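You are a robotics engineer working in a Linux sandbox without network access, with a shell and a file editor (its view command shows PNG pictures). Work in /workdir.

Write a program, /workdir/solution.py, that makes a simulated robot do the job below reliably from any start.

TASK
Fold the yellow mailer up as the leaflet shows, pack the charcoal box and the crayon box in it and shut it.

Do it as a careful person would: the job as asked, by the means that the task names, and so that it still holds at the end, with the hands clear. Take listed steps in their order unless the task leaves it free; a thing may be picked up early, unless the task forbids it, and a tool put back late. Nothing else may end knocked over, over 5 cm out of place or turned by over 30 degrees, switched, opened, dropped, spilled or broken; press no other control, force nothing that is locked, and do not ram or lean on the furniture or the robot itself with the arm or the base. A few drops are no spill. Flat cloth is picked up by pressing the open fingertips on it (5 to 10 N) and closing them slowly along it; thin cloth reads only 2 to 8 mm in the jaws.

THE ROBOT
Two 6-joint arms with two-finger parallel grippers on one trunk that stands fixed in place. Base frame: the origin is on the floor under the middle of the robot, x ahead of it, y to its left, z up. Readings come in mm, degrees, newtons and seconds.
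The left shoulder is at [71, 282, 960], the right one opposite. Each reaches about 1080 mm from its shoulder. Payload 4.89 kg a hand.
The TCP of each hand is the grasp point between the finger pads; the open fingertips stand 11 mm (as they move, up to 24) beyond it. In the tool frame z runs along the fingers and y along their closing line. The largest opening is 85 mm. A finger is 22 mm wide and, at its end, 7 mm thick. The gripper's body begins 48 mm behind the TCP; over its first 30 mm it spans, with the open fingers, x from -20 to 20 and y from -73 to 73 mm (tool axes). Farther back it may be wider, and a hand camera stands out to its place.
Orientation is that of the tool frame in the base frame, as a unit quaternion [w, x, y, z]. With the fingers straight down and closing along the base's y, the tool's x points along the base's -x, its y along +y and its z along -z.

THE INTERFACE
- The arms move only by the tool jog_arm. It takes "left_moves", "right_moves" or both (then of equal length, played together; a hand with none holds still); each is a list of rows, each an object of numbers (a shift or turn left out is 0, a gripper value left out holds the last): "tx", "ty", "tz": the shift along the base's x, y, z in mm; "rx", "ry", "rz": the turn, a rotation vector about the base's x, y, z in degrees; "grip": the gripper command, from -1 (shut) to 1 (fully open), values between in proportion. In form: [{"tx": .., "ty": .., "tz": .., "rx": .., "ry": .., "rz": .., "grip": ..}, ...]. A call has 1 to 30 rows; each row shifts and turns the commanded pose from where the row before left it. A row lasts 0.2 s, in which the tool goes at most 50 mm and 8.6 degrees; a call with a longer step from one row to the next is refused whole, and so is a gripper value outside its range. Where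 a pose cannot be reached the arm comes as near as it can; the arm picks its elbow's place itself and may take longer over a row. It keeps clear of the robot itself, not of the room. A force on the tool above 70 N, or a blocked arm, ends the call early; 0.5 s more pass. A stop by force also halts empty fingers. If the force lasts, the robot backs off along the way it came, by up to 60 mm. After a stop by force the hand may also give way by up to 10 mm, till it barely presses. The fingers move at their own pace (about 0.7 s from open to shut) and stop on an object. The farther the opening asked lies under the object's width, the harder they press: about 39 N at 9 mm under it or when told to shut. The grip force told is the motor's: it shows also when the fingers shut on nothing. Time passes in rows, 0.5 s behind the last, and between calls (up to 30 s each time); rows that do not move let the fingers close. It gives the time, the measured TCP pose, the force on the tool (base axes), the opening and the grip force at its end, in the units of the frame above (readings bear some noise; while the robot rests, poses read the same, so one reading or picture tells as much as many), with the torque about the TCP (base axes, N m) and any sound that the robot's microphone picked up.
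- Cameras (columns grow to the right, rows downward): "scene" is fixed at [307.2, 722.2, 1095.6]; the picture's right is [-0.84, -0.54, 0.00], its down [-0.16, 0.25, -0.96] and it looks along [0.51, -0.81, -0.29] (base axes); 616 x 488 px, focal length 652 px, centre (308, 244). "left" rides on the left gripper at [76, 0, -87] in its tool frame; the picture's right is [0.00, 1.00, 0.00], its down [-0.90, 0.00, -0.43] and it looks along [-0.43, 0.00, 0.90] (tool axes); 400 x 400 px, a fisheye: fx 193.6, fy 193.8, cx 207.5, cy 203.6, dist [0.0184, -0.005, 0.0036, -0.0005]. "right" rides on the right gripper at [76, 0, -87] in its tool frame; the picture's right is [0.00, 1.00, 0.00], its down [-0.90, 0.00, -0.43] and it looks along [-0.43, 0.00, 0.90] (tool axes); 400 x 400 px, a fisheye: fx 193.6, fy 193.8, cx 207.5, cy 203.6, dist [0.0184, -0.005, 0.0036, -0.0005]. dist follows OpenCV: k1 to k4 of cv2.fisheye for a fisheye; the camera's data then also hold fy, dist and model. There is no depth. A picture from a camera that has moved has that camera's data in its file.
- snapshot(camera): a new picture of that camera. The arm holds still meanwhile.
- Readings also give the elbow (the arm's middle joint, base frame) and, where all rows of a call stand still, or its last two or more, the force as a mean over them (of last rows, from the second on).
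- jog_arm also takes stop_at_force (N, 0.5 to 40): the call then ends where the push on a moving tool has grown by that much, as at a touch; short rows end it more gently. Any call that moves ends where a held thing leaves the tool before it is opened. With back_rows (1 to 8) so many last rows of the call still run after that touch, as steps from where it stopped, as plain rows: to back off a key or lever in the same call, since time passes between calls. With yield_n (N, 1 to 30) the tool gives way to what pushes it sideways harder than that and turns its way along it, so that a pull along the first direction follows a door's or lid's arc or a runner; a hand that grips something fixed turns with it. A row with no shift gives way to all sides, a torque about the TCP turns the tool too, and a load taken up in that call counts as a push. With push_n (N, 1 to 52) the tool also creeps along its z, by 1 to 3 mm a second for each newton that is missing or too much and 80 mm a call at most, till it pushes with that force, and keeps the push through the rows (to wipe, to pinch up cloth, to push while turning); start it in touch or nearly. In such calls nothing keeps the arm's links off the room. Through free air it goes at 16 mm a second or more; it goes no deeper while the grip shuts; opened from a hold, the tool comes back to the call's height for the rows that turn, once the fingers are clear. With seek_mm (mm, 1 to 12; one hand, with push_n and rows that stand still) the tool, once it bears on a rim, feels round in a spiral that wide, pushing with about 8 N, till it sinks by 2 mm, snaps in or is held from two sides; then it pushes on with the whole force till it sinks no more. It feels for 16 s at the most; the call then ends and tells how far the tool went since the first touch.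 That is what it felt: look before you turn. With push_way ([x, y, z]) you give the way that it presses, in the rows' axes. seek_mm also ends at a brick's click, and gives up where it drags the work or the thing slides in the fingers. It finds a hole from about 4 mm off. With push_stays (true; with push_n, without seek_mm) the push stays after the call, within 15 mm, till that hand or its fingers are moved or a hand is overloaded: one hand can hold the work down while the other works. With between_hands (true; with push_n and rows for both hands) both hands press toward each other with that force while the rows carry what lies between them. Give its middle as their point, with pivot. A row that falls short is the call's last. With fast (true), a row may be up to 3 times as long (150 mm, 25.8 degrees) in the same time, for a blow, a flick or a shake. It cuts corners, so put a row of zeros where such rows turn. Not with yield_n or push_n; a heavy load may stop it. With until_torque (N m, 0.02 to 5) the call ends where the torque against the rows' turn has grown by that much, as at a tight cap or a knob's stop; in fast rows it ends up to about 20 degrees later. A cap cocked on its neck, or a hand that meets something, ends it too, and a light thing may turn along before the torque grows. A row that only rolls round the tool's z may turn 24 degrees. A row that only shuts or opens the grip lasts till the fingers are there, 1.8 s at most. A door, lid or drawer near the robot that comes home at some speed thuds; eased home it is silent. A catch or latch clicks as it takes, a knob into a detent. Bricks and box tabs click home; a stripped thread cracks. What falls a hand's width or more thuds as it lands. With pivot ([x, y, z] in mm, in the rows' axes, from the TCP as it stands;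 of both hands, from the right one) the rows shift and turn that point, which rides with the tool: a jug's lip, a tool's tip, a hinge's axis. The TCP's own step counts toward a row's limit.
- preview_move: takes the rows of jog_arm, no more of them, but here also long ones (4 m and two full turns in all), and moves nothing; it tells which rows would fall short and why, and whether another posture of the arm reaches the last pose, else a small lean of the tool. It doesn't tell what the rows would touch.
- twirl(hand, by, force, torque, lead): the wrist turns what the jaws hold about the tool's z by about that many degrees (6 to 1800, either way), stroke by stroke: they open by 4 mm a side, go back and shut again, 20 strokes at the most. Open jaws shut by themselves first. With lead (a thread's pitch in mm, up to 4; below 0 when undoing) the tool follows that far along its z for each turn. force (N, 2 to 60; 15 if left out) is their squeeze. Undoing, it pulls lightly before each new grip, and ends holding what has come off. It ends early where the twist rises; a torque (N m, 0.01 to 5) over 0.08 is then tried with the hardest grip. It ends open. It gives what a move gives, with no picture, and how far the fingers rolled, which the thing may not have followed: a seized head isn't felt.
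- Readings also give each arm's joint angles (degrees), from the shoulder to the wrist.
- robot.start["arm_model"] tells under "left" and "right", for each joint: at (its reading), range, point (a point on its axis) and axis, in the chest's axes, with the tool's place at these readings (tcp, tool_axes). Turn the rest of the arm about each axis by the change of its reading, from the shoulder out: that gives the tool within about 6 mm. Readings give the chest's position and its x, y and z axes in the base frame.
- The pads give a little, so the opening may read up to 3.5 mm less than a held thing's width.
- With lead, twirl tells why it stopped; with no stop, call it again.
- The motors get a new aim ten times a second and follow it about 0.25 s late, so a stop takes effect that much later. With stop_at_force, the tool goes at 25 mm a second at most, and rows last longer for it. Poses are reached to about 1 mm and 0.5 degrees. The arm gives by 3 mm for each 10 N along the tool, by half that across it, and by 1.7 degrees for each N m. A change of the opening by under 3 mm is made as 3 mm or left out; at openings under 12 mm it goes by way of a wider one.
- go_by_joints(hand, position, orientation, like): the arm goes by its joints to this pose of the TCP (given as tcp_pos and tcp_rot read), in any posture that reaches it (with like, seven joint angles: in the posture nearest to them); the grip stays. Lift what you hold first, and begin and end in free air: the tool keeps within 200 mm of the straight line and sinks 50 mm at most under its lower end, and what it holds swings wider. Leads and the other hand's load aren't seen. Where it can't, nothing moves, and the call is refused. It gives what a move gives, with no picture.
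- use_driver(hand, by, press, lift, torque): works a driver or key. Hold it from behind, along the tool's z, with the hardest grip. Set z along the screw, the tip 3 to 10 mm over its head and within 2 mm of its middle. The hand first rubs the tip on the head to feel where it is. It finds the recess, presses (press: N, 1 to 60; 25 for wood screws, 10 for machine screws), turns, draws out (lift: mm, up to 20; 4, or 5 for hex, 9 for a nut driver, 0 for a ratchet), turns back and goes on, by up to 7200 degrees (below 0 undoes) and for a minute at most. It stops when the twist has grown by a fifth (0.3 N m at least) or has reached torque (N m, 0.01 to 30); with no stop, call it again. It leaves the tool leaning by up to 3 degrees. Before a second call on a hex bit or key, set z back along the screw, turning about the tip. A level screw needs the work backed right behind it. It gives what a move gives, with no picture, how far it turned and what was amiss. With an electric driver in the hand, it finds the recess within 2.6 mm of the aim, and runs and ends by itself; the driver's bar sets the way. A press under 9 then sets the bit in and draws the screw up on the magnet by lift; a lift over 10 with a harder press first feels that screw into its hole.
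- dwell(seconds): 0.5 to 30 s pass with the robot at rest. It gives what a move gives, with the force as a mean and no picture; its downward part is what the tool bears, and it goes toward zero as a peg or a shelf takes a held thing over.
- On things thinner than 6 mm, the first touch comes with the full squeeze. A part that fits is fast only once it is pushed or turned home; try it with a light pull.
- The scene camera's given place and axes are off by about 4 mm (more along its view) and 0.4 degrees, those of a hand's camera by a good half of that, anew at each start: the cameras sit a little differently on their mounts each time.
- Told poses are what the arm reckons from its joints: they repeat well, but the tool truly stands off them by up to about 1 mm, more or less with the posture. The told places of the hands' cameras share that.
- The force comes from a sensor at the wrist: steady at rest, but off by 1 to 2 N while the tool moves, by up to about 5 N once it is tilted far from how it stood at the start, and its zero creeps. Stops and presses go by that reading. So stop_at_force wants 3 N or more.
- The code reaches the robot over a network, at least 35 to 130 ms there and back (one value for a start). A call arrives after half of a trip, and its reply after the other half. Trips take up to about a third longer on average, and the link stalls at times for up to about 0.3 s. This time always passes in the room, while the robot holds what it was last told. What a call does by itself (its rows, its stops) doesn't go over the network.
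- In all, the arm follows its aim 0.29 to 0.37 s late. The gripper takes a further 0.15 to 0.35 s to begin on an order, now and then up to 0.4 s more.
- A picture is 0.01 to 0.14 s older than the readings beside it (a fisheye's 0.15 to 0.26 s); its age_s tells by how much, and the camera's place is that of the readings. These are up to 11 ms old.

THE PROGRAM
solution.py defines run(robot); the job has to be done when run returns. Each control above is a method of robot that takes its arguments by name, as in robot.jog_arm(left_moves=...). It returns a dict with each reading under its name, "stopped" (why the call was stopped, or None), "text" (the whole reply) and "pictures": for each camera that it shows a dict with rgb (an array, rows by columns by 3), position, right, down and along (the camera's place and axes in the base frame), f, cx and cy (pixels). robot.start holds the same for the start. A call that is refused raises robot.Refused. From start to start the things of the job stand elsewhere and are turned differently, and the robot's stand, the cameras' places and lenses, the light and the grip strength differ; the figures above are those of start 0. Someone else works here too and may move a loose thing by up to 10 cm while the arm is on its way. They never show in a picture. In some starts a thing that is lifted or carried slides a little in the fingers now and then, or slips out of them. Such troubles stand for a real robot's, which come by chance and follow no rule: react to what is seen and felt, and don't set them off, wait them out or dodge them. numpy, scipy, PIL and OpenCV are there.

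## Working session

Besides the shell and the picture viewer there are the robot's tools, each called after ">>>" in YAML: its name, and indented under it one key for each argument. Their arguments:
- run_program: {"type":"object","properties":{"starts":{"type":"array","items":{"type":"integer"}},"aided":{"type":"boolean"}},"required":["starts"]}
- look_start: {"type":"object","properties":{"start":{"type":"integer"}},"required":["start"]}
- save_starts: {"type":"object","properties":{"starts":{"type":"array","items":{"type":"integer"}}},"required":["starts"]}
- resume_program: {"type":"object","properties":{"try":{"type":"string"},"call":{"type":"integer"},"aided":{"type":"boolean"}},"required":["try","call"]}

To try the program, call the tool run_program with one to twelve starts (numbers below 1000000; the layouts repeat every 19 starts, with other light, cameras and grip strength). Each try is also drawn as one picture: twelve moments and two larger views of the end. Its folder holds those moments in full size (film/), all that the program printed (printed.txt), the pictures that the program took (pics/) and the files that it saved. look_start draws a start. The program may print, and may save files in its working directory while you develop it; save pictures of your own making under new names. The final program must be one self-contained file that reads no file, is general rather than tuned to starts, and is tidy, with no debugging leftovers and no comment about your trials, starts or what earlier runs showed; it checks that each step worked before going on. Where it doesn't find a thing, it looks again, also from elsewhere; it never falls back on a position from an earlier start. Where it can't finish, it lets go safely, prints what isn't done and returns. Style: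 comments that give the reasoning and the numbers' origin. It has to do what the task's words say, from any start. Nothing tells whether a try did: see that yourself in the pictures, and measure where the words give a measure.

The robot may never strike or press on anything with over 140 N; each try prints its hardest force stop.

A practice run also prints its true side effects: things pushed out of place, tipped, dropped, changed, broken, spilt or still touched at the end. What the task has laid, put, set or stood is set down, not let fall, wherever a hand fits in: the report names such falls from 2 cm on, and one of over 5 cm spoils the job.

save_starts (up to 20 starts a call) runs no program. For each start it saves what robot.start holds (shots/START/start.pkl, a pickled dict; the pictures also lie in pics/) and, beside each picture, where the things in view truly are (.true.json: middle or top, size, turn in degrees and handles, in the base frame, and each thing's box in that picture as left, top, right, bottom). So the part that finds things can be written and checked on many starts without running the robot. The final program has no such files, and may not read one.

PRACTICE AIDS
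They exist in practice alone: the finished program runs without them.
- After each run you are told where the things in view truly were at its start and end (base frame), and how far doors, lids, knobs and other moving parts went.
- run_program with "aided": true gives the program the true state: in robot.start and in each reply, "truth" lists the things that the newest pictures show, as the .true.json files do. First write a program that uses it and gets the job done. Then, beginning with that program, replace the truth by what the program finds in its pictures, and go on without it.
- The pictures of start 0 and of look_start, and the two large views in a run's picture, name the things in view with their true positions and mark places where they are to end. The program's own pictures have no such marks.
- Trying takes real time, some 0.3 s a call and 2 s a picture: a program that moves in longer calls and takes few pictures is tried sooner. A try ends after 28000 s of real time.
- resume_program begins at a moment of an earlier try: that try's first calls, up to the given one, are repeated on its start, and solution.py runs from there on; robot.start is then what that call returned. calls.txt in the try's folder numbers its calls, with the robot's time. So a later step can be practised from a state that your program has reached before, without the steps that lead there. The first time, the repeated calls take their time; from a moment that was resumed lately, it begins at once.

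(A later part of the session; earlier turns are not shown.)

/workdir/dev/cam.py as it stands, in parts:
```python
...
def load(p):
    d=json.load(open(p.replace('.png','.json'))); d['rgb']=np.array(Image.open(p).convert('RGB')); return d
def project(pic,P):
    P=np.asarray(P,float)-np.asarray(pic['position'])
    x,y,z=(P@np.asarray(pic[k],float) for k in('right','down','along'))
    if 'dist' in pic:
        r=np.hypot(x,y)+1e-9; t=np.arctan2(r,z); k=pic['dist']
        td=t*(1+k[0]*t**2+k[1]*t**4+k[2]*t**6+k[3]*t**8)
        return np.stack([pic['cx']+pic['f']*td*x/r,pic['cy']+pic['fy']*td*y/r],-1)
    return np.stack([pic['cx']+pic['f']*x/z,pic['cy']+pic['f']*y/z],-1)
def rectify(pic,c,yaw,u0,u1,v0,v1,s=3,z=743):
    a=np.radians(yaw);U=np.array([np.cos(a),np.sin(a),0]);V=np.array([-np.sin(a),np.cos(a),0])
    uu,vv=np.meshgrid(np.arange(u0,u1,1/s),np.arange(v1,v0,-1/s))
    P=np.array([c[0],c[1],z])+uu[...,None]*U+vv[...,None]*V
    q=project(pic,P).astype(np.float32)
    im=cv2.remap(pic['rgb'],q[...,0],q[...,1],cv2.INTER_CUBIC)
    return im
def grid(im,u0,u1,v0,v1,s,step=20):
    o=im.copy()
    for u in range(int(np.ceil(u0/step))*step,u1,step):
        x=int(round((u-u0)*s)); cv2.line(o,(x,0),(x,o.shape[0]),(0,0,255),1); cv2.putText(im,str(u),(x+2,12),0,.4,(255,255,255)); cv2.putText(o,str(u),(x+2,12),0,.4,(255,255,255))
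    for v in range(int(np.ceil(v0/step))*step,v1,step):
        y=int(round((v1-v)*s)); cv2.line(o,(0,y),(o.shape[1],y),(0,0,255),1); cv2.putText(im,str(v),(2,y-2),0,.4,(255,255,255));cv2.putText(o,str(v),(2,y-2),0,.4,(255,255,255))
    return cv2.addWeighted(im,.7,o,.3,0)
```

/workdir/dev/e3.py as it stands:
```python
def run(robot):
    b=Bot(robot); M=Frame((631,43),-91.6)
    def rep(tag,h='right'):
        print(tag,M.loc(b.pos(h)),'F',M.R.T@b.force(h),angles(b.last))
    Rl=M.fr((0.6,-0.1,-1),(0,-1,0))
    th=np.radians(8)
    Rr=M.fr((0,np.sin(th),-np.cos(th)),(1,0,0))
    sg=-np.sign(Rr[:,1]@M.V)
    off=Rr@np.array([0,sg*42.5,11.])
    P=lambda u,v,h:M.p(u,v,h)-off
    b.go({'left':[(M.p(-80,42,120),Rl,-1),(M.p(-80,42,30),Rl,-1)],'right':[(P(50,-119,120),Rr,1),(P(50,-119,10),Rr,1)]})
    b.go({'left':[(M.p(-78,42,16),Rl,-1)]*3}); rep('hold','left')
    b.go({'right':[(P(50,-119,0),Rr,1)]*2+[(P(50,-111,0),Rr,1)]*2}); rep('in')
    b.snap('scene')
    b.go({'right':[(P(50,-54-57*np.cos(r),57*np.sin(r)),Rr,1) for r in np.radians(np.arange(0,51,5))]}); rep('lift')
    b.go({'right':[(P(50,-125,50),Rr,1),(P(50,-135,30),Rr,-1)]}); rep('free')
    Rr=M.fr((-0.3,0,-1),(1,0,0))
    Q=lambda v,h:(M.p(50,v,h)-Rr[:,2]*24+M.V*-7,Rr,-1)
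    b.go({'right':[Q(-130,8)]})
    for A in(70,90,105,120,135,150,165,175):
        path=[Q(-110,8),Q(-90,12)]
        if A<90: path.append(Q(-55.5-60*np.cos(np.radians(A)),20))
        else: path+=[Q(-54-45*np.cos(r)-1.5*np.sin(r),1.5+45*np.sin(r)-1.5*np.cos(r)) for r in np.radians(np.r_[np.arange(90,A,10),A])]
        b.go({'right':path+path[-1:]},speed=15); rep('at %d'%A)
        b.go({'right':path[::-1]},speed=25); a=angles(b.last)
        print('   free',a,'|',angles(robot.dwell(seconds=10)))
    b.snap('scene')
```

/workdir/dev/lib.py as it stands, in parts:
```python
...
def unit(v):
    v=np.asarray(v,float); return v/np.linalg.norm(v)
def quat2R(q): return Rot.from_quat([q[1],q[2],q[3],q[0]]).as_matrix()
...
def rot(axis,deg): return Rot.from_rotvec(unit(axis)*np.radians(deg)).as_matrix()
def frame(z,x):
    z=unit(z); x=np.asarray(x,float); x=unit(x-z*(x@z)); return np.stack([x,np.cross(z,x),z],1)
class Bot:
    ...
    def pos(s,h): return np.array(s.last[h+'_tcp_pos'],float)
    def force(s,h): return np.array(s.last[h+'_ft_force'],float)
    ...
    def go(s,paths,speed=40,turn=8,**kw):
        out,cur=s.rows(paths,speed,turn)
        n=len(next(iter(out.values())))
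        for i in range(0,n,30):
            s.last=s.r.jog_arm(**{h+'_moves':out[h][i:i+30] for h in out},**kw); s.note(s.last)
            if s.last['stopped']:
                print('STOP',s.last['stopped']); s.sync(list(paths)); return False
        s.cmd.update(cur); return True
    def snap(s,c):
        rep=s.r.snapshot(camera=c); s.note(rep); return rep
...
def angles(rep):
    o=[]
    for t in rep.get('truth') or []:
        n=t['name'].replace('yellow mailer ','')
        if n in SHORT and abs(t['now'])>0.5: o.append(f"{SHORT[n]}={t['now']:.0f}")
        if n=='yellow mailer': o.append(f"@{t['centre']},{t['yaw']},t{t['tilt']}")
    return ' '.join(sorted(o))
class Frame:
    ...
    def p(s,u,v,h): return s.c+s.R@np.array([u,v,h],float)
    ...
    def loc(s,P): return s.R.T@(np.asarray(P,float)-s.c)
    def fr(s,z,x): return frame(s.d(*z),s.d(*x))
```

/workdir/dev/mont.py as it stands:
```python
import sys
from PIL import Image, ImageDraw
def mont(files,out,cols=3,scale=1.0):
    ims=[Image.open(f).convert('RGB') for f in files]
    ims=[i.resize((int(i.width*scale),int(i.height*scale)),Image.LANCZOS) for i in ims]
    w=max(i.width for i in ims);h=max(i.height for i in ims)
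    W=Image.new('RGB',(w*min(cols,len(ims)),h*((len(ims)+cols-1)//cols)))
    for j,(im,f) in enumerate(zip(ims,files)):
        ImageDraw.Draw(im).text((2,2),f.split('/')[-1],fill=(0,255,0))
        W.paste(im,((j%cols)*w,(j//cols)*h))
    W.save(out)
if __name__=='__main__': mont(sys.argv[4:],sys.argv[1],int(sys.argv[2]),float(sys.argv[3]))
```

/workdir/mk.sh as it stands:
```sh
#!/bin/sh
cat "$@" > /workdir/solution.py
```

>>> run_program:
  starts: [7]
  aided: true

```text
start 7: the program ran to its end; ended at 141 s after 32 calls; force stops 0; side effects: kit box is still touched; picture: runs/005_start7/film.png
truly, at the start (base frame, mm): yellow mailer middle [631.0, 43.0, 741.0], turned -92.0 degrees; charcoal box middle [793.0, 324.0, 748.0], turned -100.0 degrees; yellow mailer inside top [635.0, 43.0, 743.0], turned -92.0 degrees; crayon box middle [793.0, -208.0, 748.0], turned 114.0 degrees; yellow mailer right inner wall middle [626.0, -146.0, 741.0], turned to 0.0 degrees (shut 90.0, open 0.0); yellow mailer right front ear middle [545.0, -66.0, 741.0], turned to -0.0 degrees (shut 90.0, open 0.0); yellow mailer right wall top middle [627.0, -113.0, 741.0], turned to 0.0 degrees (shut 90.0, open 0.0); yellow mailer right outer wall middle [628.0, -79.0, 741.0], turned to -0.0 degrees (shut 90.0, open 0.0); yellow mailer left inner wall middle [636.0, 231.0, 741.0], turned to 0.0 degrees (shut 90.0, open 0.0); yellow mailer right back ear middle [711.0, -71.0, 741.0], turned to 0.0 degrees (shut 90.0, open 0.0); yellow mailer left wall top middle [635.0, 198.0, 741.0], turned to 0.0 degrees (shut 90.0, open 0.0); yellow mailer front wall middle [547.0, 45.0, 741.0], turned to 0.0 degrees (shut 90.0, open 0.0); yellow mailer left outer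 wall middle [634.0, 164.0, 741.0], turned to -0.0 degrees (shut 90.0, open 0.0); yellow mailer left back ear middle [717.0, 152.0, 741.0], turned to 0.0 degrees (shut 90.0, open 0.0); yellow mailer back wall middle [716.0, 41.0, 741.0], turned to -0.0 degrees (shut 90.0, open 0.0); yellow mailer left lid wing middle [801.0, 140.0, 741.0], turned to 0.0 degrees (shut 90.0, open 0.0)
truly, at the end (base frame, mm): yellow mailer middle [633.0, 42.0, 742.0], turned -91.0 degrees; charcoal box middle [793.0, 324.0, 748.0], turned -100.0 degrees; yellow mailer inside top [637.0, 41.0, 743.0], turned -91.0 degrees; crayon box middle [793.0, -208.0, 748.0], turned 114.0 degrees; yellow mailer left back ear middle [719.0, 151.0, 742.0], turned to 0.0 degrees (shut 90.0, open 0.0); yellow mailer left outer wall middle [636.0, 163.0, 742.0], turned to 0.0 degrees (shut 90.0, open 0.0); yellow mailer front wall middle [549.0, 43.0, 742.0], turned to 0.7 degrees (shut 90.0, open 0.0); yellow mailer right front ear middle [548.0, -68.0, 742.0], turned to -0.0 degrees (shut 90.0, open 0.0); yellow mailer left wall top middle [637.0, 197.0, 742.0], turned to -0.0 degrees (shut 90.0, open 0.0); yellow mailer back wall middle [718.0, 40.0, 741.0], turned to 0.0 degrees (shut 90.0, open 0.0); yellow mailer left inner wall middle [637.0, 230.0, 742.0], turned to -0.0 degrees (shut 90.0, open 0.0); yellow mailer left lid wing middle [803.0, 140.0, 742.0], turned to 0.0 degrees (shut 90.0, open 0.0); yellow mailer left front ear middle [553.0, 155.0, 742.0], turned to -0.0 degrees (shut 90.0, open 0.0); yellow mailer right outer wall middle [630.0, -80.0, 742.0], turned to 0.0 degrees (shut 90.0, open 0.0); yellow mailer lid middle [801.0, 38.0, 742.0], turned to 0.0 degrees (shut 90.0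, open 0.0); yellow mailer right wall top middle [630.0, -114.0, 742.0], turned to -0.0 degrees (shut 90.0, open 0.0)
truly, parts that move: yellow mailer right inner wall turns from 90 (shut) to 0 (open) degrees: 0 at the start, 0 to 0 on the way, 0 at the end; yellow mailer right front ear turns from 90 (shut) to 0 (open) degrees: -0 at the start, -0 to -0 on the way, -0 at the end; yellow mailer right wall top turns from 90 (shut) to 0 (open) degrees: 0 at the start, 0 to 0 on the way, -0 at the end; yellow mailer right outer wall turns from 90 (shut) to 0 (open) degrees: -0 at the start, -0 to -0 on the way, 0 at the end; yellow mailer left inner wall turns from 90 (shut) to 0 (open) degrees: 0 at the start, 0 to 0 on the way, -0 at the end; yellow mailer right back ear turns from 90 (shut) to 0 (open) degrees: 0 at the start, 0 to 0 on the way, 0 at the end; yellow mailer left wall top turns from 90 (shut) to 0 (open) degrees: 0 at the start, 0 to 0 on the way, -0 at the end; yellow mailer front wall turns from 90 (shut) to 0 (open) degrees: 0 at the start, 0 to 0.8 on the way, 0.7 at the end
hold [-79.7  42.2  24.4] F [-3.2 -6.6 21.8] @[631.0, 43.0, 742.0],-92.0,t0
in [ 49.8 -72.2  17.8] F [ 0.9 -3.5  1.8] @[632.0, 42.0, 742.0],-91.0,t0
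lift [ 49.6 -50.3  60.9] F [-0.1 -0.2 -0.1] @[632.0, 42.0, 742.0],-91.0,t0 F=1
free [ 49.7 -95.6  46.8] F [0.1 0.3 0.4] @[632.0, 42.0, 742.0],-91.0,t0 F=1
at 70 [ 56.5 -83.4  43.3] F [-0.3 -0.   0.3] @[632.0, 42.0, 742.0],-91.0,t0 F=1
   free @[632.0, 42.0, 742.0],-91.0,t0 F=1 | @[633.0, 42.0, 742.0],-91.0,t0 F=1
at 90 [ 56.4 -63.1  69.6] F [0.2 0.1 0.6] @[633.0, 42.0, 742.0],-91.0,t0 F=1
   free @[633.0, 42.0, 742.0],-91.0,t0 F=1 | @[633.0, 42.0, 742.0],-91.0,t0 F=1
at 105 [ 56.  -51.5  68.3] F [ 0.  -0.3  0.3] @[633.0, 42.0, 742.0],-91.0,t0 F=1
   free @[633.0, 42.0, 742.0],-91.0,t0 F=1 | @[633.0, 42.0, 742.0],-91.0,t0 F=1
at 120 [ 56.3 -40.5  64.3] F [0.3 0.  0.3] @[633.0, 42.0, 742.0],-91.0,t0 F=1
   free @[633.0, 42.0, 742.0],-91.0,t0 F=1 | @[633.0, 42.0, 742.0],-91.0,t0 F=1
at 135 [ 55.3 -30.6  57.6] F [-0.1 -0.2  0.3] @[633.0, 42.0, 742.0],-91.0,t0 F=1
   free @[633.0, 42.0, 742.0],-91.0,t0 F=1 | @[633.0, 42.0, 742.0],-91.0,t0 F=1
at 150 [ 55.7 -23.6  47.7] F [-0.1  0.3  0.6] @[633.0, 42.0, 742.0],-91.0,t0 F=1
   free @[633.0, 42.0, 742.0],-91.0,t0 F=1 | @[633.0, 42.0, 742.0],-91.0,t0 F=1
at 165 [ 55.  -18.6  37.7] F [0.1 0.  0.7] @[633.0, 42.0, 742.0],-91.0,t0 F=1
   free @[633.0, 42.0, 742.0],-91.0,t0 F=1 | @[633.0, 42.0, 742.0],-91.0,t0 F=1
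at 175 [ 55.4 -16.6  29.8] F [0.1 0.2 0.7] @[633.0, 42.0, 742.0],-91.0,t0 F=1
   free @[633.0, 42.0, 742.0],-91.0,t0 F=1 | @[633.0, 42.0, 742.0],-91.0,t0 F=1
```

```bash
cd /workdir; python3 - <<'E'
s=open('dev/e3.py').read()
s=s.replace("M.p(-80,42,120)","M.p(-20,42,120)").replace("M.p(-80,42,30)","M.p(-20,42,30)").replace("M.p(-78,42,16)","M.p(-18,42,14)")
s=s.replace("Rl=M.fr((0.6,-0.1,-1),(0,-1,0))","Rl=M.fr((0.8,-0.1,-1),(0,-1,0))")
s=s.replace("""    b.go({'right':[(P(50,-119,0),Rr,1)]*2+[(P(50,-111,0),Rr,1)]*2}); rep('in')
""","""    b.go({'right':[(P(50,-119,0),Rr,1)]*2})
    for v in np.arange(-113,-100,1.):
        b.go({'right':[(P(50,v,0),Rr,1)]*3}); rep('in %d'%v)
        if b.force('right')@M.V<-8: break
    L=-54-v
""")
s=s.replace("""    b.go({'right':[(P(50,-54-57*np.cos(r),57*np.sin(r)),Rr,1) for r in np.radians(np.arange(0,51,5))]}); rep('lift')
""","""    for r in np.radians([3,6,10,15,20,30,40,50]):
        b.go({'right':[(P(50,-54-L*np.cos(r),L*np.sin(r)),Rr,1)]*3}); rep('lift')
""")
s=s.replace("    b.go({'right':[Q(-130,8)]})","    b.go({'right':[Q(-130,8)]})\n    if b.T['front wall']['now']<5: return")
s=s.replace("seconds=10","seconds=5")
open('dev/e3.py','w').write(s)
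E
./mk.sh dev/lib.py dev/e3.py
```

```text
(no output)
```

>>> run_program:
  starts: [7]
  aided: true

```text
start 7: the program ran to its end; ended at 116 s after 45 calls; force stops 0; side effects: kit box is still touched; picture: runs/006_start7/film.png
truly, at the start (base frame, mm): yellow mailer middle [631.0, 43.0, 741.0], turned -92.0 degrees; charcoal box middle [793.0, 324.0, 748.0], turned -100.0 degrees; yellow mailer inside top [635.0, 43.0, 743.0], turned -92.0 degrees; crayon box middle [793.0, -208.0, 748.0], turned 114.0 degrees; yellow mailer right inner wall middle [626.0, -146.0, 741.0], turned to 0.0 degrees (shut 90.0, open 0.0); yellow mailer right front ear middle [545.0, -66.0, 741.0], turned to -0.0 degrees (shut 90.0, open 0.0); yellow mailer right wall top middle [627.0, -113.0, 741.0], turned to 0.0 degrees (shut 90.0, open 0.0); yellow mailer right outer wall middle [628.0, -79.0, 741.0], turned to -0.0 degrees (shut 90.0, open 0.0); yellow mailer left inner wall middle [636.0, 231.0, 741.0], turned to 0.0 degrees (shut 90.0, open 0.0); yellow mailer right back ear middle [711.0, -71.0, 741.0], turned to 0.0 degrees (shut 90.0, open 0.0); yellow mailer left wall top middle [635.0, 198.0, 741.0], turned to 0.0 degrees (shut 90.0, open 0.0); yellow mailer front wall middle [547.0, 45.0, 741.0], turned to 0.0 degrees (shut 90.0, open 0.0); yellow mailer left outer wall middle [634.0, 164.0, 741.0], turned to -0.0 degrees (shut 90.0, open 0.0); yellow mailer left back ear middle [717.0, 152.0, 741.0], turned to 0.0 degrees (shut 90.0, open 0.0); yellow mailer back wall middle [716.0, 41.0, 741.0], turned to -0.0 degrees (shut 90.0, open 0.0); yellow mailer left lid wing middle [801.0, 140.0, 741.0], turned to 0.0 degrees (shut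 90.0, open 0.0)
truly, at the end (base frame, mm): yellow mailer middle [656.0, 43.0, 741.0], turned -85.0 degrees; charcoal box middle [793.0, 324.0, 748.0], turned -100.0 degrees; yellow mailer inside top [660.0, 43.0, 743.0], turned -85.0 degrees; crayon box middle [793.0, -208.0, 748.0], turned 114.0 degrees; yellow mailer back wall middle [740.0, 50.0, 742.0], turned to 0.0 degrees (shut 90.0, open 0.0); yellow mailer front wall middle [574.0, 35.0, 751.0], turned to 17.9 degrees (shut 90.0, open 0.0); yellow mailer right front ear middle [585.0, -75.0, 750.0], turned to 0.0 degrees (shut 90.0, open 0.0); yellow mailer left outer wall middle [645.0, 164.0, 742.0], turned to 0.1 degrees (shut 90.0, open 0.0); yellow mailer left back ear middle [729.0, 161.0, 742.0], turned to 0.1 degrees (shut 90.0, open 0.0); yellow mailer left front ear middle [564.0, 146.0, 750.0], turned to 0.0 degrees (shut 90.0, open 0.0); yellow mailer right outer wall middle [667.0, -78.0, 742.0], turned to 0.2 degrees (shut 90.0, open 0.0); yellow mailer left wall top middle [642.0, 197.0, 742.0], turned to -0.0 degrees (shut 90.0, open 0.0); yellow mailer right back ear middle [749.0, -61.0, 742.0], turned to 0.1 degrees (shut 90.0, open 0.0); yellow mailer lid middle [823.0, 58.0, 742.0], turned to -0.0 degrees (shut 90.0, open 0.0); yellow mailer left lid wing middle [814.0, 159.0, 742.0], turned to 0.0 degrees (shut 90.0, open 0.0); yellow mailer left inner wall middle [639.0, 231.0, 742.0], turned to -0.0 degrees (shut 90.0, open 0.0)
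truly, parts that move: yellow mailer right inner wall turns from 90 (shut) to 0 (open) degrees: 0 at the start, 0 to 0 on the way, 0 at the end; yellow mailer right front ear turns from 90 (shut) to 0 (open) degrees: -0 at the start, -0 to -0 on the way, 0 at the end; yellow mailer right wall top turns from 90 (shut) to 0 (open) degrees: 0 at the start, 0 to 0.1 on the way, 0.1 at the end; yellow mailer right outer wall turns from 90 (shut) to 0 (open) degrees: -0 at the start, -0 to 0.5 on the way, 0.2 at the end; yellow mailer left inner wall turns from 90 (shut) to 0 (open) degrees: 0 at the start, 0 to 0 on the way, -0 at the end; yellow mailer right back ear turns from 90 (shut) to 0 (open) degrees: 0 at the start, 0 to 0.1 on the way, 0.1 at the end; yellow mailer left wall top turns from 90 (shut) to 0 (open) degrees: 0 at the start, 0 to 0 on the way, -0 at the end; yellow mailer front wall turns from 90 (shut) to 0 (open) degrees: 0 at the start, 0 to 42.9 on the way, 17.9 at the end
7.5] F [ 0.3 -3.5  1.2] @[632.0, 42.0, 741.0],-92.0,t0
in -112 [ 49.3 -73.9  17.3] F [-1.5 -5.5  1.7] @[632.0, 42.0, 741.0],-92.0,t0
in -111 [ 49.2 -72.3  17.7] F [ 0.6 -3.7  2. ] @[632.0, 42.0, 742.0],-91.0,t0
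in -110 [ 49.4 -71.4  17.4] F [ 0.7 -6.4  1.9] @[632.0, 42.0, 742.0],-91.0,t0
in -109 [ 49.5 -71.3  17.3] F [ 0.6 -7.2  2.6] @[632.0, 42.0, 742.0],-91.0,t0
in -108 [ 49.4 -71.1  17.2] F [ 2.4 -8.6  3.4] @[632.0, 42.0, 741.0],-91.0,t0
lift [ 50.1 -70.   18.4] F [ 1.6 -7.1 -0.1] @[633.0, 42.0, 742.0],-91.0,t0 F=1
lift [ 50.  -69.9  21.4] F [ 1.9 -5.1 -0.8] @[633.0, 42.0, 742.0],-91.0,t0 F=4
lift [ 49.9 -69.5  24.4] F [ 2.4 -7.4 -1.2] @[634.0, 42.0, 742.0],-91.0,t0 F=6
lift [ 50.1 -69.   29.1] F [ 1.8 -7.3 -1.3] @[634.0, 42.0, 743.0],-91.0,t1 B=1 F=7
lift [ 49.8 -68.1  33.8] F [ 3.6 -8.5 -1.1] @[634.0, 42.0, 744.0],-91.0,t2 B=2 F=9
lift [ 50.2 -64.4  42. ] F [  3.6 -11.6   0. ] @[635.0, 42.0, 744.0],-91.0,t3 B=3 F=16 Lo=1
lift [ 50.3 -58.6  50.9] F [ 1.9 -8.6  1. ] @[635.0, 42.0, 742.0],-91.0,t1 B=1 F=31 Lo=1
lift [ 50.1 -51.2  58.5] F [ 3.2 -9.3  3.2] @[635.0, 42.0, 741.0],-91.0,t0 F=43 Lo=1
free [ 49.1 -95.2  47.2] F [-0.7  0.1  0.7] @[635.0, 42.0, 741.0],-91.0,t0 F=17 Lo=1
at 70 [ 57.  -86.7  43.7] F [  4.4 -12.9   3.8] @[655.0, 44.0, 741.0],-86.0,t0 F=19
   free @[655.0, 44.0, 741.0],-86.0,t0 F=15 | @[655.0, 44.0, 741.0],-86.0,t0 F=15
at 90 [ 56.5 -62.8  69.5] F [0.2 0.1 0.2] @[655.0, 44.0, 741.0],-86.0,t0 F=15
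   free @[655.0, 44.0, 741.0],-86.0,t0 F=15 | @[655.0, 44.0, 741.0],-86.0,t0 F=15
at 105 [ 56.1 -51.8  68.4] F [-0.2 -0.2  0.5] @[655.0, 43.0, 741.0],-86.0,t0 F=15
   free @[655.0, 43.0, 741.0],-86.0,t0 F=15 | @[655.0, 43.0, 741.0],-86.0,t0 F=15
at 120 [ 55.7 -40.6  64.1] F [0.3 0.  0.6] @[654.0, 43.0, 741.0],-86.0,t0 F=15
   free @[654.0, 43.0, 741.0],-86.0,t0 F=15 | @[654.0, 43.0, 741.0],-86.0,t0 F=15
at 135 [ 55.5 -31.1  57.4] F [0.4 0.  0.4] @[654.0, 43.0, 741.0],-86.0,t0 F=15
   free @[654.0, 43.0, 741.0],-86.0,t0 F=15 | @[654.0, 43.0, 741.0],-86.0,t0 F=15
at 150 [ 55.  -23.8  48.1] F [-0.1  0.2  0.5] @[654.0, 43.0, 741.0],-86.0,t0 F=15
   free @[654.0, 43.0, 741.0],-86.0,t0 F=15 | @[654.0, 43.0, 741.0],-86.0,t0 F=15
at 165 [ 55.2 -18.2  37.6] F [-0.4  0.1  0.7] @[654.0, 43.0, 741.0],-86.0,t0 F=15
   free @[654.0, 43.0, 741.0],-86.0,t0 F=15 | @[654.0, 43.0, 741.0],-86.0,t0 F=15
at 175 [ 55.  -17.2  29.8] F [0.2 0.  1.2] @[656.0, 43.0, 741.0],-85.0,t0 F=18
   free @[656.0, 43.0, 741.0],-85.0,t0 F=18 | @[656.0, 43.0, 741.0],-85.0,t0 F=18
```

```bash
cd /workdir; sed -n 14,24p runs/006_start7/calls.txt; cat > dev/e3.py <<'E'
def run(robot):
    b=Bot(robot); M=Frame((635,42),-91.2)
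    def rep(tag,h='right'):
        print(tag,M.loc(b.pos(h)),'F',M.R.T@b.force(h),angles(b.last))
    b.snap('scene')
    Rr=M.fr((-0.2,0.8,-1),(1,0,0))
    up=Rr[:,1]*np.sign(Rr[2,1])
    Q=lambda v,h:(M.p(40,v,h)-Rr[:,2]*24-up*6,Rr,-1)
    b.go({'right':[Q(-140,40),Q(-130,12)]})
    for A in(70,90,105,120,135,150,165):
        path=[Q(-125,12)]
        path+=[Q(-54-45*np.cos(r)-1.5*np.sin(r),1.5+45*np.sin(r)-1.5*np.cos(r)) for r in np.radians(np.r_[np.arange(15,A,10),A])]
        b.go({'right':path+path[-1:]},speed=15); rep('at %d'%A)
        b.go({'right':path[::-1]},speed=25); a=angles(b.last)
        print('   free',a,'|',angles(robot.dwell(seconds=5)))
    b.snap('scene')
E
./mk.sh dev/lib.py dev/e3.py
```

```text
14 19.2 s jog_arm
15 20.5 s jog_arm
16 21.8 s jog_arm
17 23.2 s jog_arm
18 24.5 s jog_arm
19 26.3 s jog_arm
20 27.7 s jog_arm
21 29.8 s jog_arm
22 31.1 s jog_arm
23 36.6 s dwell
24 39.0 s jog_arm
```

>>> resume_program:
  try: "006_start7"
  call: 19
  aided: true

```text
start 7: the program ran to its end; ended at 117 s after 24 calls; force stops 0; side effects: kit box is still touched; picture: runs/007_start7/film.png
truly, at the start (base frame, mm): yellow mailer middle [631.0, 43.0, 741.0], turned -92.0 degrees; charcoal box middle [793.0, 324.0, 748.0], turned -100.0 degrees; yellow mailer inside top [635.0, 43.0, 743.0], turned -92.0 degrees; crayon box middle [793.0, -208.0, 748.0], turned 114.0 degrees; yellow mailer right inner wall middle [626.0, -146.0, 741.0], turned to 0.0 degrees (shut 90.0, open 0.0); yellow mailer right front ear middle [545.0, -66.0, 741.0], turned to -0.0 degrees (shut 90.0, open 0.0); yellow mailer right wall top middle [627.0, -113.0, 741.0], turned to 0.0 degrees (shut 90.0, open 0.0); yellow mailer right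 outer wall middle [628.0, -79.0, 741.0], turned to -0.0 degrees (shut 90.0, open 0.0); yellow mailer left inner wall middle [636.0, 231.0, 741.0], turned to 0.0 degrees (shut 90.0, open 0.0); yellow mailer right back ear middle [711.0, -71.0, 741.0], turned to 0.0 degrees (shut 90.0, open 0.0); yellow mailer left wall top middle [635.0, 198.0, 741.0], turned to 0.0 degrees (shut 90.0, open 0.0); yellow mailer front wall middle [547.0, 45.0, 741.0], turned to 0.0 degrees (shut 90.0, open 0.0); yellow mailer left outer wall middle [634.0, 164.0, 741.0], turned to -0.0 degrees (shut 90.0, open 0.0); yellow mailer left back ear middle [717.0, 152.0, 741.0], turned to 0.0 degrees (shut 90.0, open 0.0); yellow mailer back wall middle [716.0, 41.0, 741.0], turned to -0.0 degrees (shut 90.0, open 0.0); yellow mailer left lid wing middle [801.0, 140.0, 741.0], turned to 0.0 degrees (shut 90.0, open 0.0)
truly, at the end (base frame, mm): yellow mailer middle [641.0, 41.0, 741.0], turned -89.0 degrees; charcoal box middle [793.0, 324.0, 748.0], turned -100.0 degrees; yellow mailer inside top [645.0, 41.0, 743.0], turned -89.0 degrees; crayon box middle [793.0, -208.0, 748.0], turned 114.0 degrees; yellow mailer back wall middle [726.0, 43.0, 741.0], turned to 0.0 degrees (shut 90.0, open 0.0); yellow mailer front wall middle [582.0, 40.0, 771.0], turned to 79.3 degrees (shut 90.0, open 0.0); yellow mailer left back ear middle [722.0, 154.0, 742.0], turned to 0.1 degrees (shut 90.0, open 0.0); yellow mailer left outer wall middle [639.0, 163.0, 742.0], turned to 0.0 degrees (shut 90.0, open 0.0); yellow mailer right front ear middle [579.0, -70.0, 769.0], turned to -12.8 degrees (shut 90.0, open 0.0); yellow mailer left front ear middle [575.0, 151.0, 769.0], turned to -12.8 degrees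 (shut 90.0, open 0.0); yellow mailer lid middle [809.0, 44.0, 741.0], turned to -0.0 degrees (shut 90.0, open 0.0); yellow mailer right back ear middle [726.0, -68.0, 742.0], turned to 0.0 degrees (shut 90.0, open 0.0); yellow mailer left wall top middle [638.0, 197.0, 742.0], turned to -0.0 degrees (shut 90.0, open 0.0); yellow mailer right outer wall middle [643.0, -80.0, 742.0], turned to 0.0 degrees (shut 90.0, open 0.0); yellow mailer left lid wing middle [807.0, 146.0, 742.0], turned to 0.0 degrees (shut 90.0, open 0.0); yellow mailer left inner wall middle [638.0, 230.0, 742.0], turned to -0.0 degrees (shut 90.0, open 0.0)
truly, parts that move: yellow mailer right inner wall turns from 90 (shut) to 0 (open) degrees: 0 at the start, 0 to 0 on the way, -0 at the end; yellow mailer right front ear turns from 90 (shut) to 0 (open) degrees: -0 at the start, -25.7 to -0 on the way, -12.8 at the end; yellow mailer right wall top turns from 90 (shut) to 0 (open) degrees: 0 at the start, 0 to 0 on the way, 0 at the end; yellow mailer right outer wall turns from 90 (shut) to 0 (open) degrees: -0 at the start, -0 to 0.5 on the way, 0 at the end; yellow mailer left inner wall turns from 90 (shut) to 0 (open) degrees: 0 at the start, 0 to 0 on the way, -0 at the end; yellow mailer right back ear turns from 90 (shut) to 0 (open) degrees: 0 at the start, 0 to 0 on the way, 0 at the end; yellow mailer left wall top turns from 90 (shut) to 0 (open) degrees: 0 at the start, 0 to 0 on the way, -0 at the end; yellow mailer front wall turns from 90 (shut) to 0 (open) degrees: 0 at the start, 0 to 146.8 on the way, 79.3 at the end
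at 70 [ 44.2 -93.4  63.5] F [  2.  -13.   15.6] @[642.0, 42.0, 741.0],-89.0,t0 F=62
   free @[642.0, 42.0, 741.0],-89.0,t0 F=21 | @[642.0, 42.0, 741.0],-89.0,t0 F=21
at 90 [ 44.1 -75.5  61.6] F [-1.6 -4.4  1.8] @[642.0, 42.0, 741.0],-89.0,t0 F=80
   free @[642.0, 42.0, 741.0],-89.0,t0 F=39 | @[642.0, 42.0, 741.0],-89.0,t0 F=39
at 105 [ 44.1 -64.2  60.8] F [-2.1 -4.3  2.9] @[642.0, 42.0, 741.0],-89.0,t0 F=92
   free @[642.0, 42.0, 741.0],-89.0,t0 F=46 | @[642.0, 42.0, 741.0],-89.0,t0 F=46
at 120 [ 44.1 -53.   56.9] F [-1.9 -4.   4.3] @[642.0, 42.0, 741.0],-89.0,t0 F=108
   free @[641.0, 42.0, 741.0],-89.0,t0 F=54 | @[641.0, 42.0, 741.0],-89.0,t0 F=54
at 135 [ 44.3 -42.7  51.1] F [-2.5 -3.1  5.3] @[641.0, 42.0, 741.0],-89.0,t0 F=125
   free @[641.0, 42.0, 741.0],-89.0,t0 F=64 | @[641.0, 42.0, 741.0],-89.0,t0 F=64
at 150 [ 44.  -36.7  43.8] F [-0.9 -6.9 11.5] @[641.0, 41.0, 741.0],-89.0,t0 F=139 Lfe=-8 Rfe=-8
   free @[641.0, 41.0, 741.0],-89.0,t0 F=72 Lfe=-1 Rfe=-1 | @[641.0, 41.0, 741.0],-89.0,t0 F=72 Lfe=-1 Rfe=-1
at 165 [ 43.9 -33.9  40.4] F [  1.  -12.9  25.9] @[641.0, 41.0, 741.0],-89.0,t0 F=147 Lfe=-26 Rfe=-26
   free @[641.0, 41.0, 741.0],-89.0,t0 F=79 Lfe=-13 Rfe=-13 | @[641.0, 41.0, 741.0],-89.0,t0 F=79 Lfe=-13 Rfe=-13
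```

```bash
cd /workdir; cat > dev/e4.py <<'E'
def run(robot):
    b=Bot(robot); M=Frame((631,43),-91.6)
    def rep(tag,h='right'):
        print(tag,M.loc(b.pos(h)),'F',M.R.T@b.force(h),b.last[h+'_torque'],angles(b.last))
    sc=robot.start['pictures']['scene']
    al=np.array(sc['along']); rt=np.array(sc['right']); dn=np.array(sc['down'])
    p=np.array(sc['position'])+al*480+dn*90
    print(p)
    ah=unit([al[0],al[1],0])
    for x,g,tag in((-ah,1,'a'),(-ah,0,'b'),(-ah,-1,'c'),(-np.cross(ah,Z)*np.sign(np.cross(ah,Z)[0]),-1,'d')):
        R=frame(-Z,x); b.go({'right':[(p,R,g)]*6}); s=b.snap('scene')
        pickle.dump((s['pictures']['scene'],b.pos('right'),quat2R(b.last['right_tcp_rot']),b.last['right_width']),open('g_%s.pkl'%tag,'wb'))
    R=M.fr((0,0,-1),(0,-1,0))
    b.go({'right':[(M.p(0,20,120),R,1),(M.p(0,20,18),R,1)]})
    b.go({'right':[(M.p(0,20,7),R,1)]*3}); rep('press')
    for k in(10,20,40,60,80):
        b.go({'right':[(M.p(0,20+k,7),R,1)]},speed=8); rep('drag')
    for k in(5,10,20,40):
        b.go({'right':[(M.p(0,100,7),rot(Z,k)@R,1)]},turn=4); rep('turn')
    b.go({'right':[(M.p(0,100,100),rot(Z,40)@R,1)]}); print(angles(b.snap('scene')))
E
./mk.sh dev/lib.py dev/e4.py
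```

```text
(no output)
```

>>> run_program:
  starts: [7]
  aided: true

```text
start 7: the program ran to its end; ended at 30 s after 21 calls; force stops 0; side effects: none; picture: runs/008_start7/film.png
truly, at the start (base frame, mm): yellow mailer middle [631.0, 43.0, 741.0], turned -92.0 degrees; charcoal box middle [793.0, 324.0, 748.0], turned -100.0 degrees; yellow mailer inside top [635.0, 43.0, 743.0], turned -92.0 degrees; crayon box middle [793.0, -208.0, 748.0], turned 114.0 degrees; yellow mailer right inner wall middle [626.0, -146.0, 741.0], turned to 0.0 degrees (shut 90.0, open 0.0); yellow mailer right front ear middle [545.0, -66.0, 741.0], turned to -0.0 degrees (shut 90.0, open 0.0); yellow mailer right wall top middle [627.0, -113.0, 741.0], turned to 0.0 degrees (shut 90.0, open 0.0); yellow mailer right outer wall middle [628.0, -79.0, 741.0], turned to -0.0 degrees (shut 90.0, open 0.0); yellow mailer left inner wall middle [636.0, 231.0, 741.0], turned to 0.0 degrees (shut 90.0, open 0.0); yellow mailer right back ear middle [711.0, -71.0, 741.0], turned to 0.0 degrees (shut 90.0, open 0.0); yellow mailer left wall top middle [635.0, 198.0, 741.0], turned to 0.0 degrees (shut 90.0, open 0.0); yellow mailer front wall middle [547.0, 45.0, 741.0], turned to 0.0 degrees (shut 90.0, open 0.0); yellow mailer left outer wall middle [634.0, 164.0, 741.0], turned to -0.0 degrees (shut 90.0, open 0.0); yellow mailer left back ear middle [717.0, 152.0, 741.0], turned to 0.0 degrees (shut 90.0, open 0.0); yellow mailer back wall middle [716.0, 41.0, 741.0], turned to -0.0 degrees (shut 90.0, open 0.0); yellow mailer left lid wing middle [801.0, 140.0, 741.0], turned to 0.0 degrees (shut 90.0, open 0.0)
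truly, at the end (base frame, mm): yellow mailer middle [703.0, 41.0, 742.0], turned -90.0 degrees; charcoal box middle [793.0, 324.0, 748.0], turned -100.0 degrees; yellow mailer inside top [707.0, 41.0, 743.0], turned -90.0 degrees; crayon box middle [793.0, -208.0, 748.0], turned 114.0 degrees; yellow mailer back wall middle [787.0, 40.0, 741.0], turned to 0.0 degrees (shut 90.0, open 0.0); yellow mailer front wall middle [619.0, 42.0, 742.0], turned to 0.0 degrees (shut 90.0, open 0.0); yellow mailer right back ear middle [785.0, -71.0, 742.0], turned to 0.1 degrees (shut 90.0, open 0.0); yellow mailer left back ear middle [787.0, 152.0, 742.0], turned to 0.0 degrees (shut 90.0, open 0.0); yellow mailer right outer wall middle [702.0, -80.0, 742.0], turned to 0.0 degrees (shut 90.0, open 0.0); yellow mailer left outer wall middle [704.0, 163.0, 742.0], turned to 0.0 degrees (shut 90.0, open 0.0); yellow mailer lid middle [870.0, 40.0, 742.0], turned to 0.0 degrees (shut 90.0, open 0.0); yellow mailer right front ear middle [619.0, -69.0, 742.0], turned to 0.0 degrees (shut 90.0, open 0.0); yellow mailer left front ear middle [621.0, 153.0, 742.0], turned to 0.0 degrees (shut 90.0, open 0.0); yellow mailer right wall top middle [701.0, -114.0, 742.0], turned to -0.0 degrees (shut 90.0, open 0.0); yellow mailer left wall top middle [704.0, 196.0, 742.0], turned to 0.0 degrees (shut 90.0, open 0.0); yellow mailer right lid wing middle [870.0, -62.0, 742.0], turned to 0.0 degrees (shut 90.0, open 0.0)
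truly, parts that move: yellow mailer right inner wall turns from 90 (shut) to 0 (open) degrees: 0 at the start, 0 to 0 on the way, 0 at the end; yellow mailer right front ear turns from 90 (shut) to 0 (open) degrees: -0 at the start, -0 to -0 on the way, 0 at the end; yellow mailer right wall top turns from 90 (shut) to 0 (open) degrees: 0 at the start, 0 to 0 on the way, -0 at the end; yellow mailer right outer wall turns from 90 (shut) to 0 (open) degrees: -0 at the start, -0 to -0 on the way, 0 at the end; yellow mailer left inner wall turns from 90 (shut) to 0 (open) degrees: 0 at the start, 0 to 0 on the way, 0 at the end; yellow mailer right back ear turns from 90 (shut) to 0 (open) degrees: 0 at the start, 0 to 0.1 on the way, 0.1 at the end; yellow mailer left wall top turns from 90 (shut) to 0 (open) degrees: 0 at the start, 0 to 0 on the way, 0 at the end; yellow mailer front wall turns from 90 (shut) to 0 (open) degrees: 0 at the start, 0 to 0 on the way, 0 at the end
[ 427.1 -220.9  880.2]
press [-0.8 20.2 13.6] F [ 2.3 -3.7 15.1] [0.02, 0.04, 0.02] @[631.0, 43.0, 741.0],-92.0,t0
drag [-1.7 29.7 13.4] F [ 0.3 -6.  14.1] [-0.04, 0.05, -0.02] @[640.0, 43.0, 741.0],-92.0,t0
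drag [-1.6 39.3 13.1] F [ 0.9 -6.7 14. ] [-0.01, -0.01, 0.02] @[650.0, 43.0, 741.0],-91.0,t0
drag [-1.7 59.9 12.2] F [-0.3 -5.4 11.8] [-0.01, 0.01, 0.0] @[670.0, 43.0, 741.0],-91.0,t0
drag [-1.5 80.1 11.9] F [ 0.1 -4.4 10.8] [-0.02, 0.04, -0.03] @[690.0, 42.0, 741.0],-91.0,t0
drag [-1.2 99.5 11.9] F [-0.7 -5.3  8.9] [0.02, 0.01, 0.01] @[703.0, 42.0, 741.0],-91.0,t0
turn [ -1.2 101.3  11.8] F [0.1 0.2 9.1] [0.07, 0.04, -0.24] @[703.0, 42.0, 741.0],-91.0,t0
turn [ -1.3 101.2  11.8] F [-1.3  0.6  8.6] [0.04, 0.04, -0.23] @[703.0, 42.0, 741.0],-91.0,t0
turn [ -1.6 100.9  11.8] F [-0.5 -1.5  9.1] [0.0, 0.07, -0.19] @[703.0, 42.0, 741.0],-91.0,t0
turn [ -1.2 101.1  11.9] F [ 0.6 -0.3  9.1] [0.0, -0.06, -0.21] @[703.0, 41.0, 741.0],-91.0,t0
STOP stopped in row 3 (right hand): the held thing left the tool; the commanded pose is now the measured one
@[703.0, 41.0, 742.0],-90.0,t0
```

```bash
cd /workdir
python3 - <<'E'
import sys,pickle; sys.path.insert(0,'dev')
from cam import *
out=[]
for tag in 'acd':
    pic,p,R,w=pickle.load(open(f'runs/008_start7/g_{tag}.pkl','rb'))
    ax=0 if tag=='d' else 1
    s=2.5
    aa,zz=np.meshgrid(np.arange(-120,120,1/s),np.arange(-220,40,1/s))
    P=p+aa[...,None]*R[:,ax]+zz[...,None]*R[:,2]
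    q=project(pic,P).astype(np.float32); im=cv2.remap(pic['rgb'],q[...,0],q[...,1],cv2.INTER_CUBIC)
    im=(255*(im/255.)**.6).astype(np.uint8)
    out.append(grid(im,-120,120,-40,220,s))
Image.fromarray(np.hstack(out)).save('v/m.png')
E
```

```text
(no output)
```

View /workdir/v/m.png

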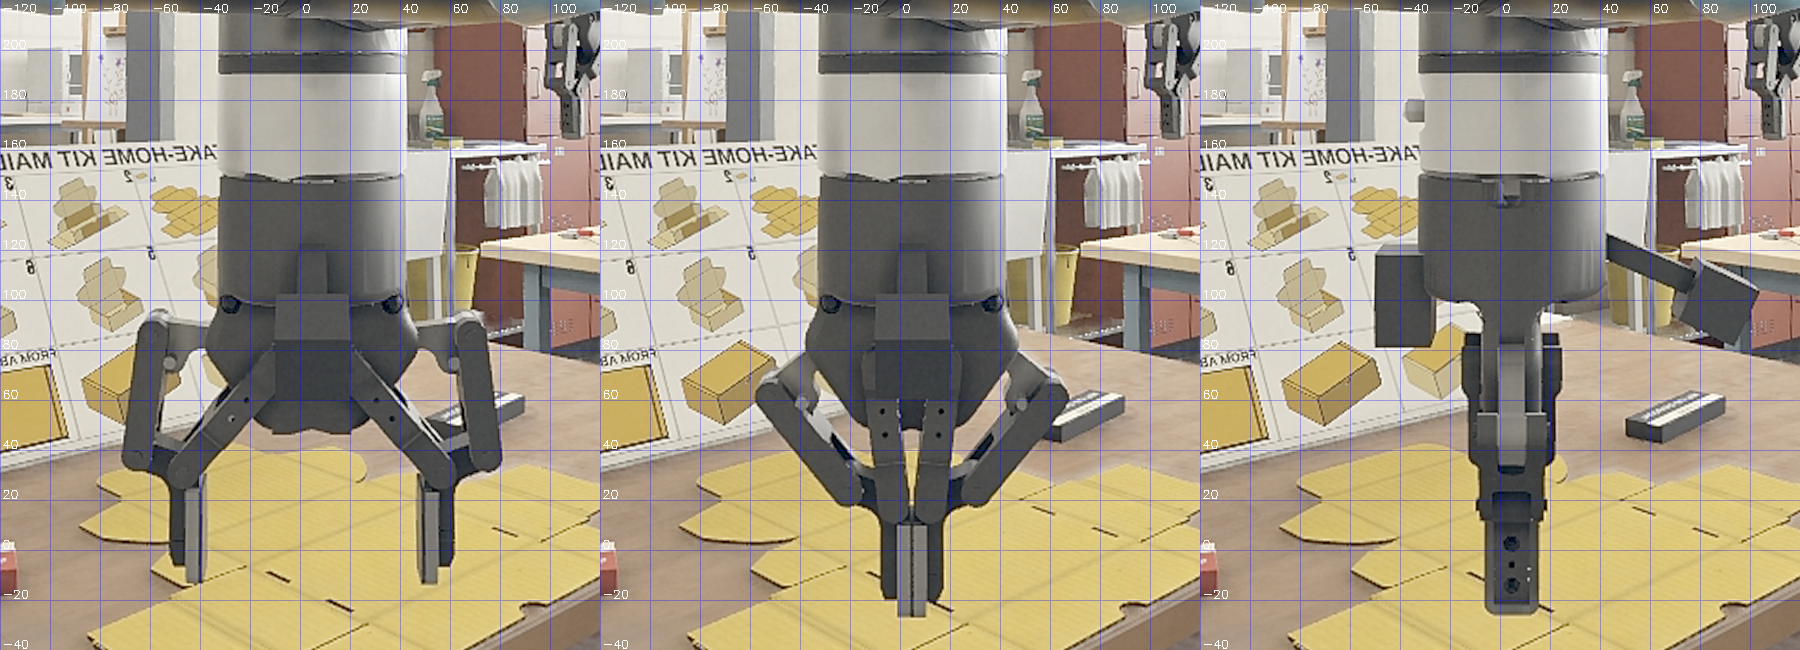

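```bash
cd /workdir
python3 - <<'E'
import sys,pickle; sys.path.insert(0,'dev')
from cam import *
W=np.zeros((4*310,5*390,3),np.uint8)
for i in range(19):
    pic=load(f'shots/{i}/pics/000_scene.png')
    s=.36
    im=rectify(pic,(0,0),-90,-540,540,400,1200,s,740)
    im=grid(im,-540,540,400,1200,s,100)
    cv2.putText(im,str(i),(180,280),0,.8,(0,255,0),2)
    W[(i//5)*310:(i//5)*310+im.shape[0],(i%5)*390:(i%5)*390+im.shape[1]]=im
Image.fromarray(W).save('v/m.png')
E
```

```text
(no output)
```

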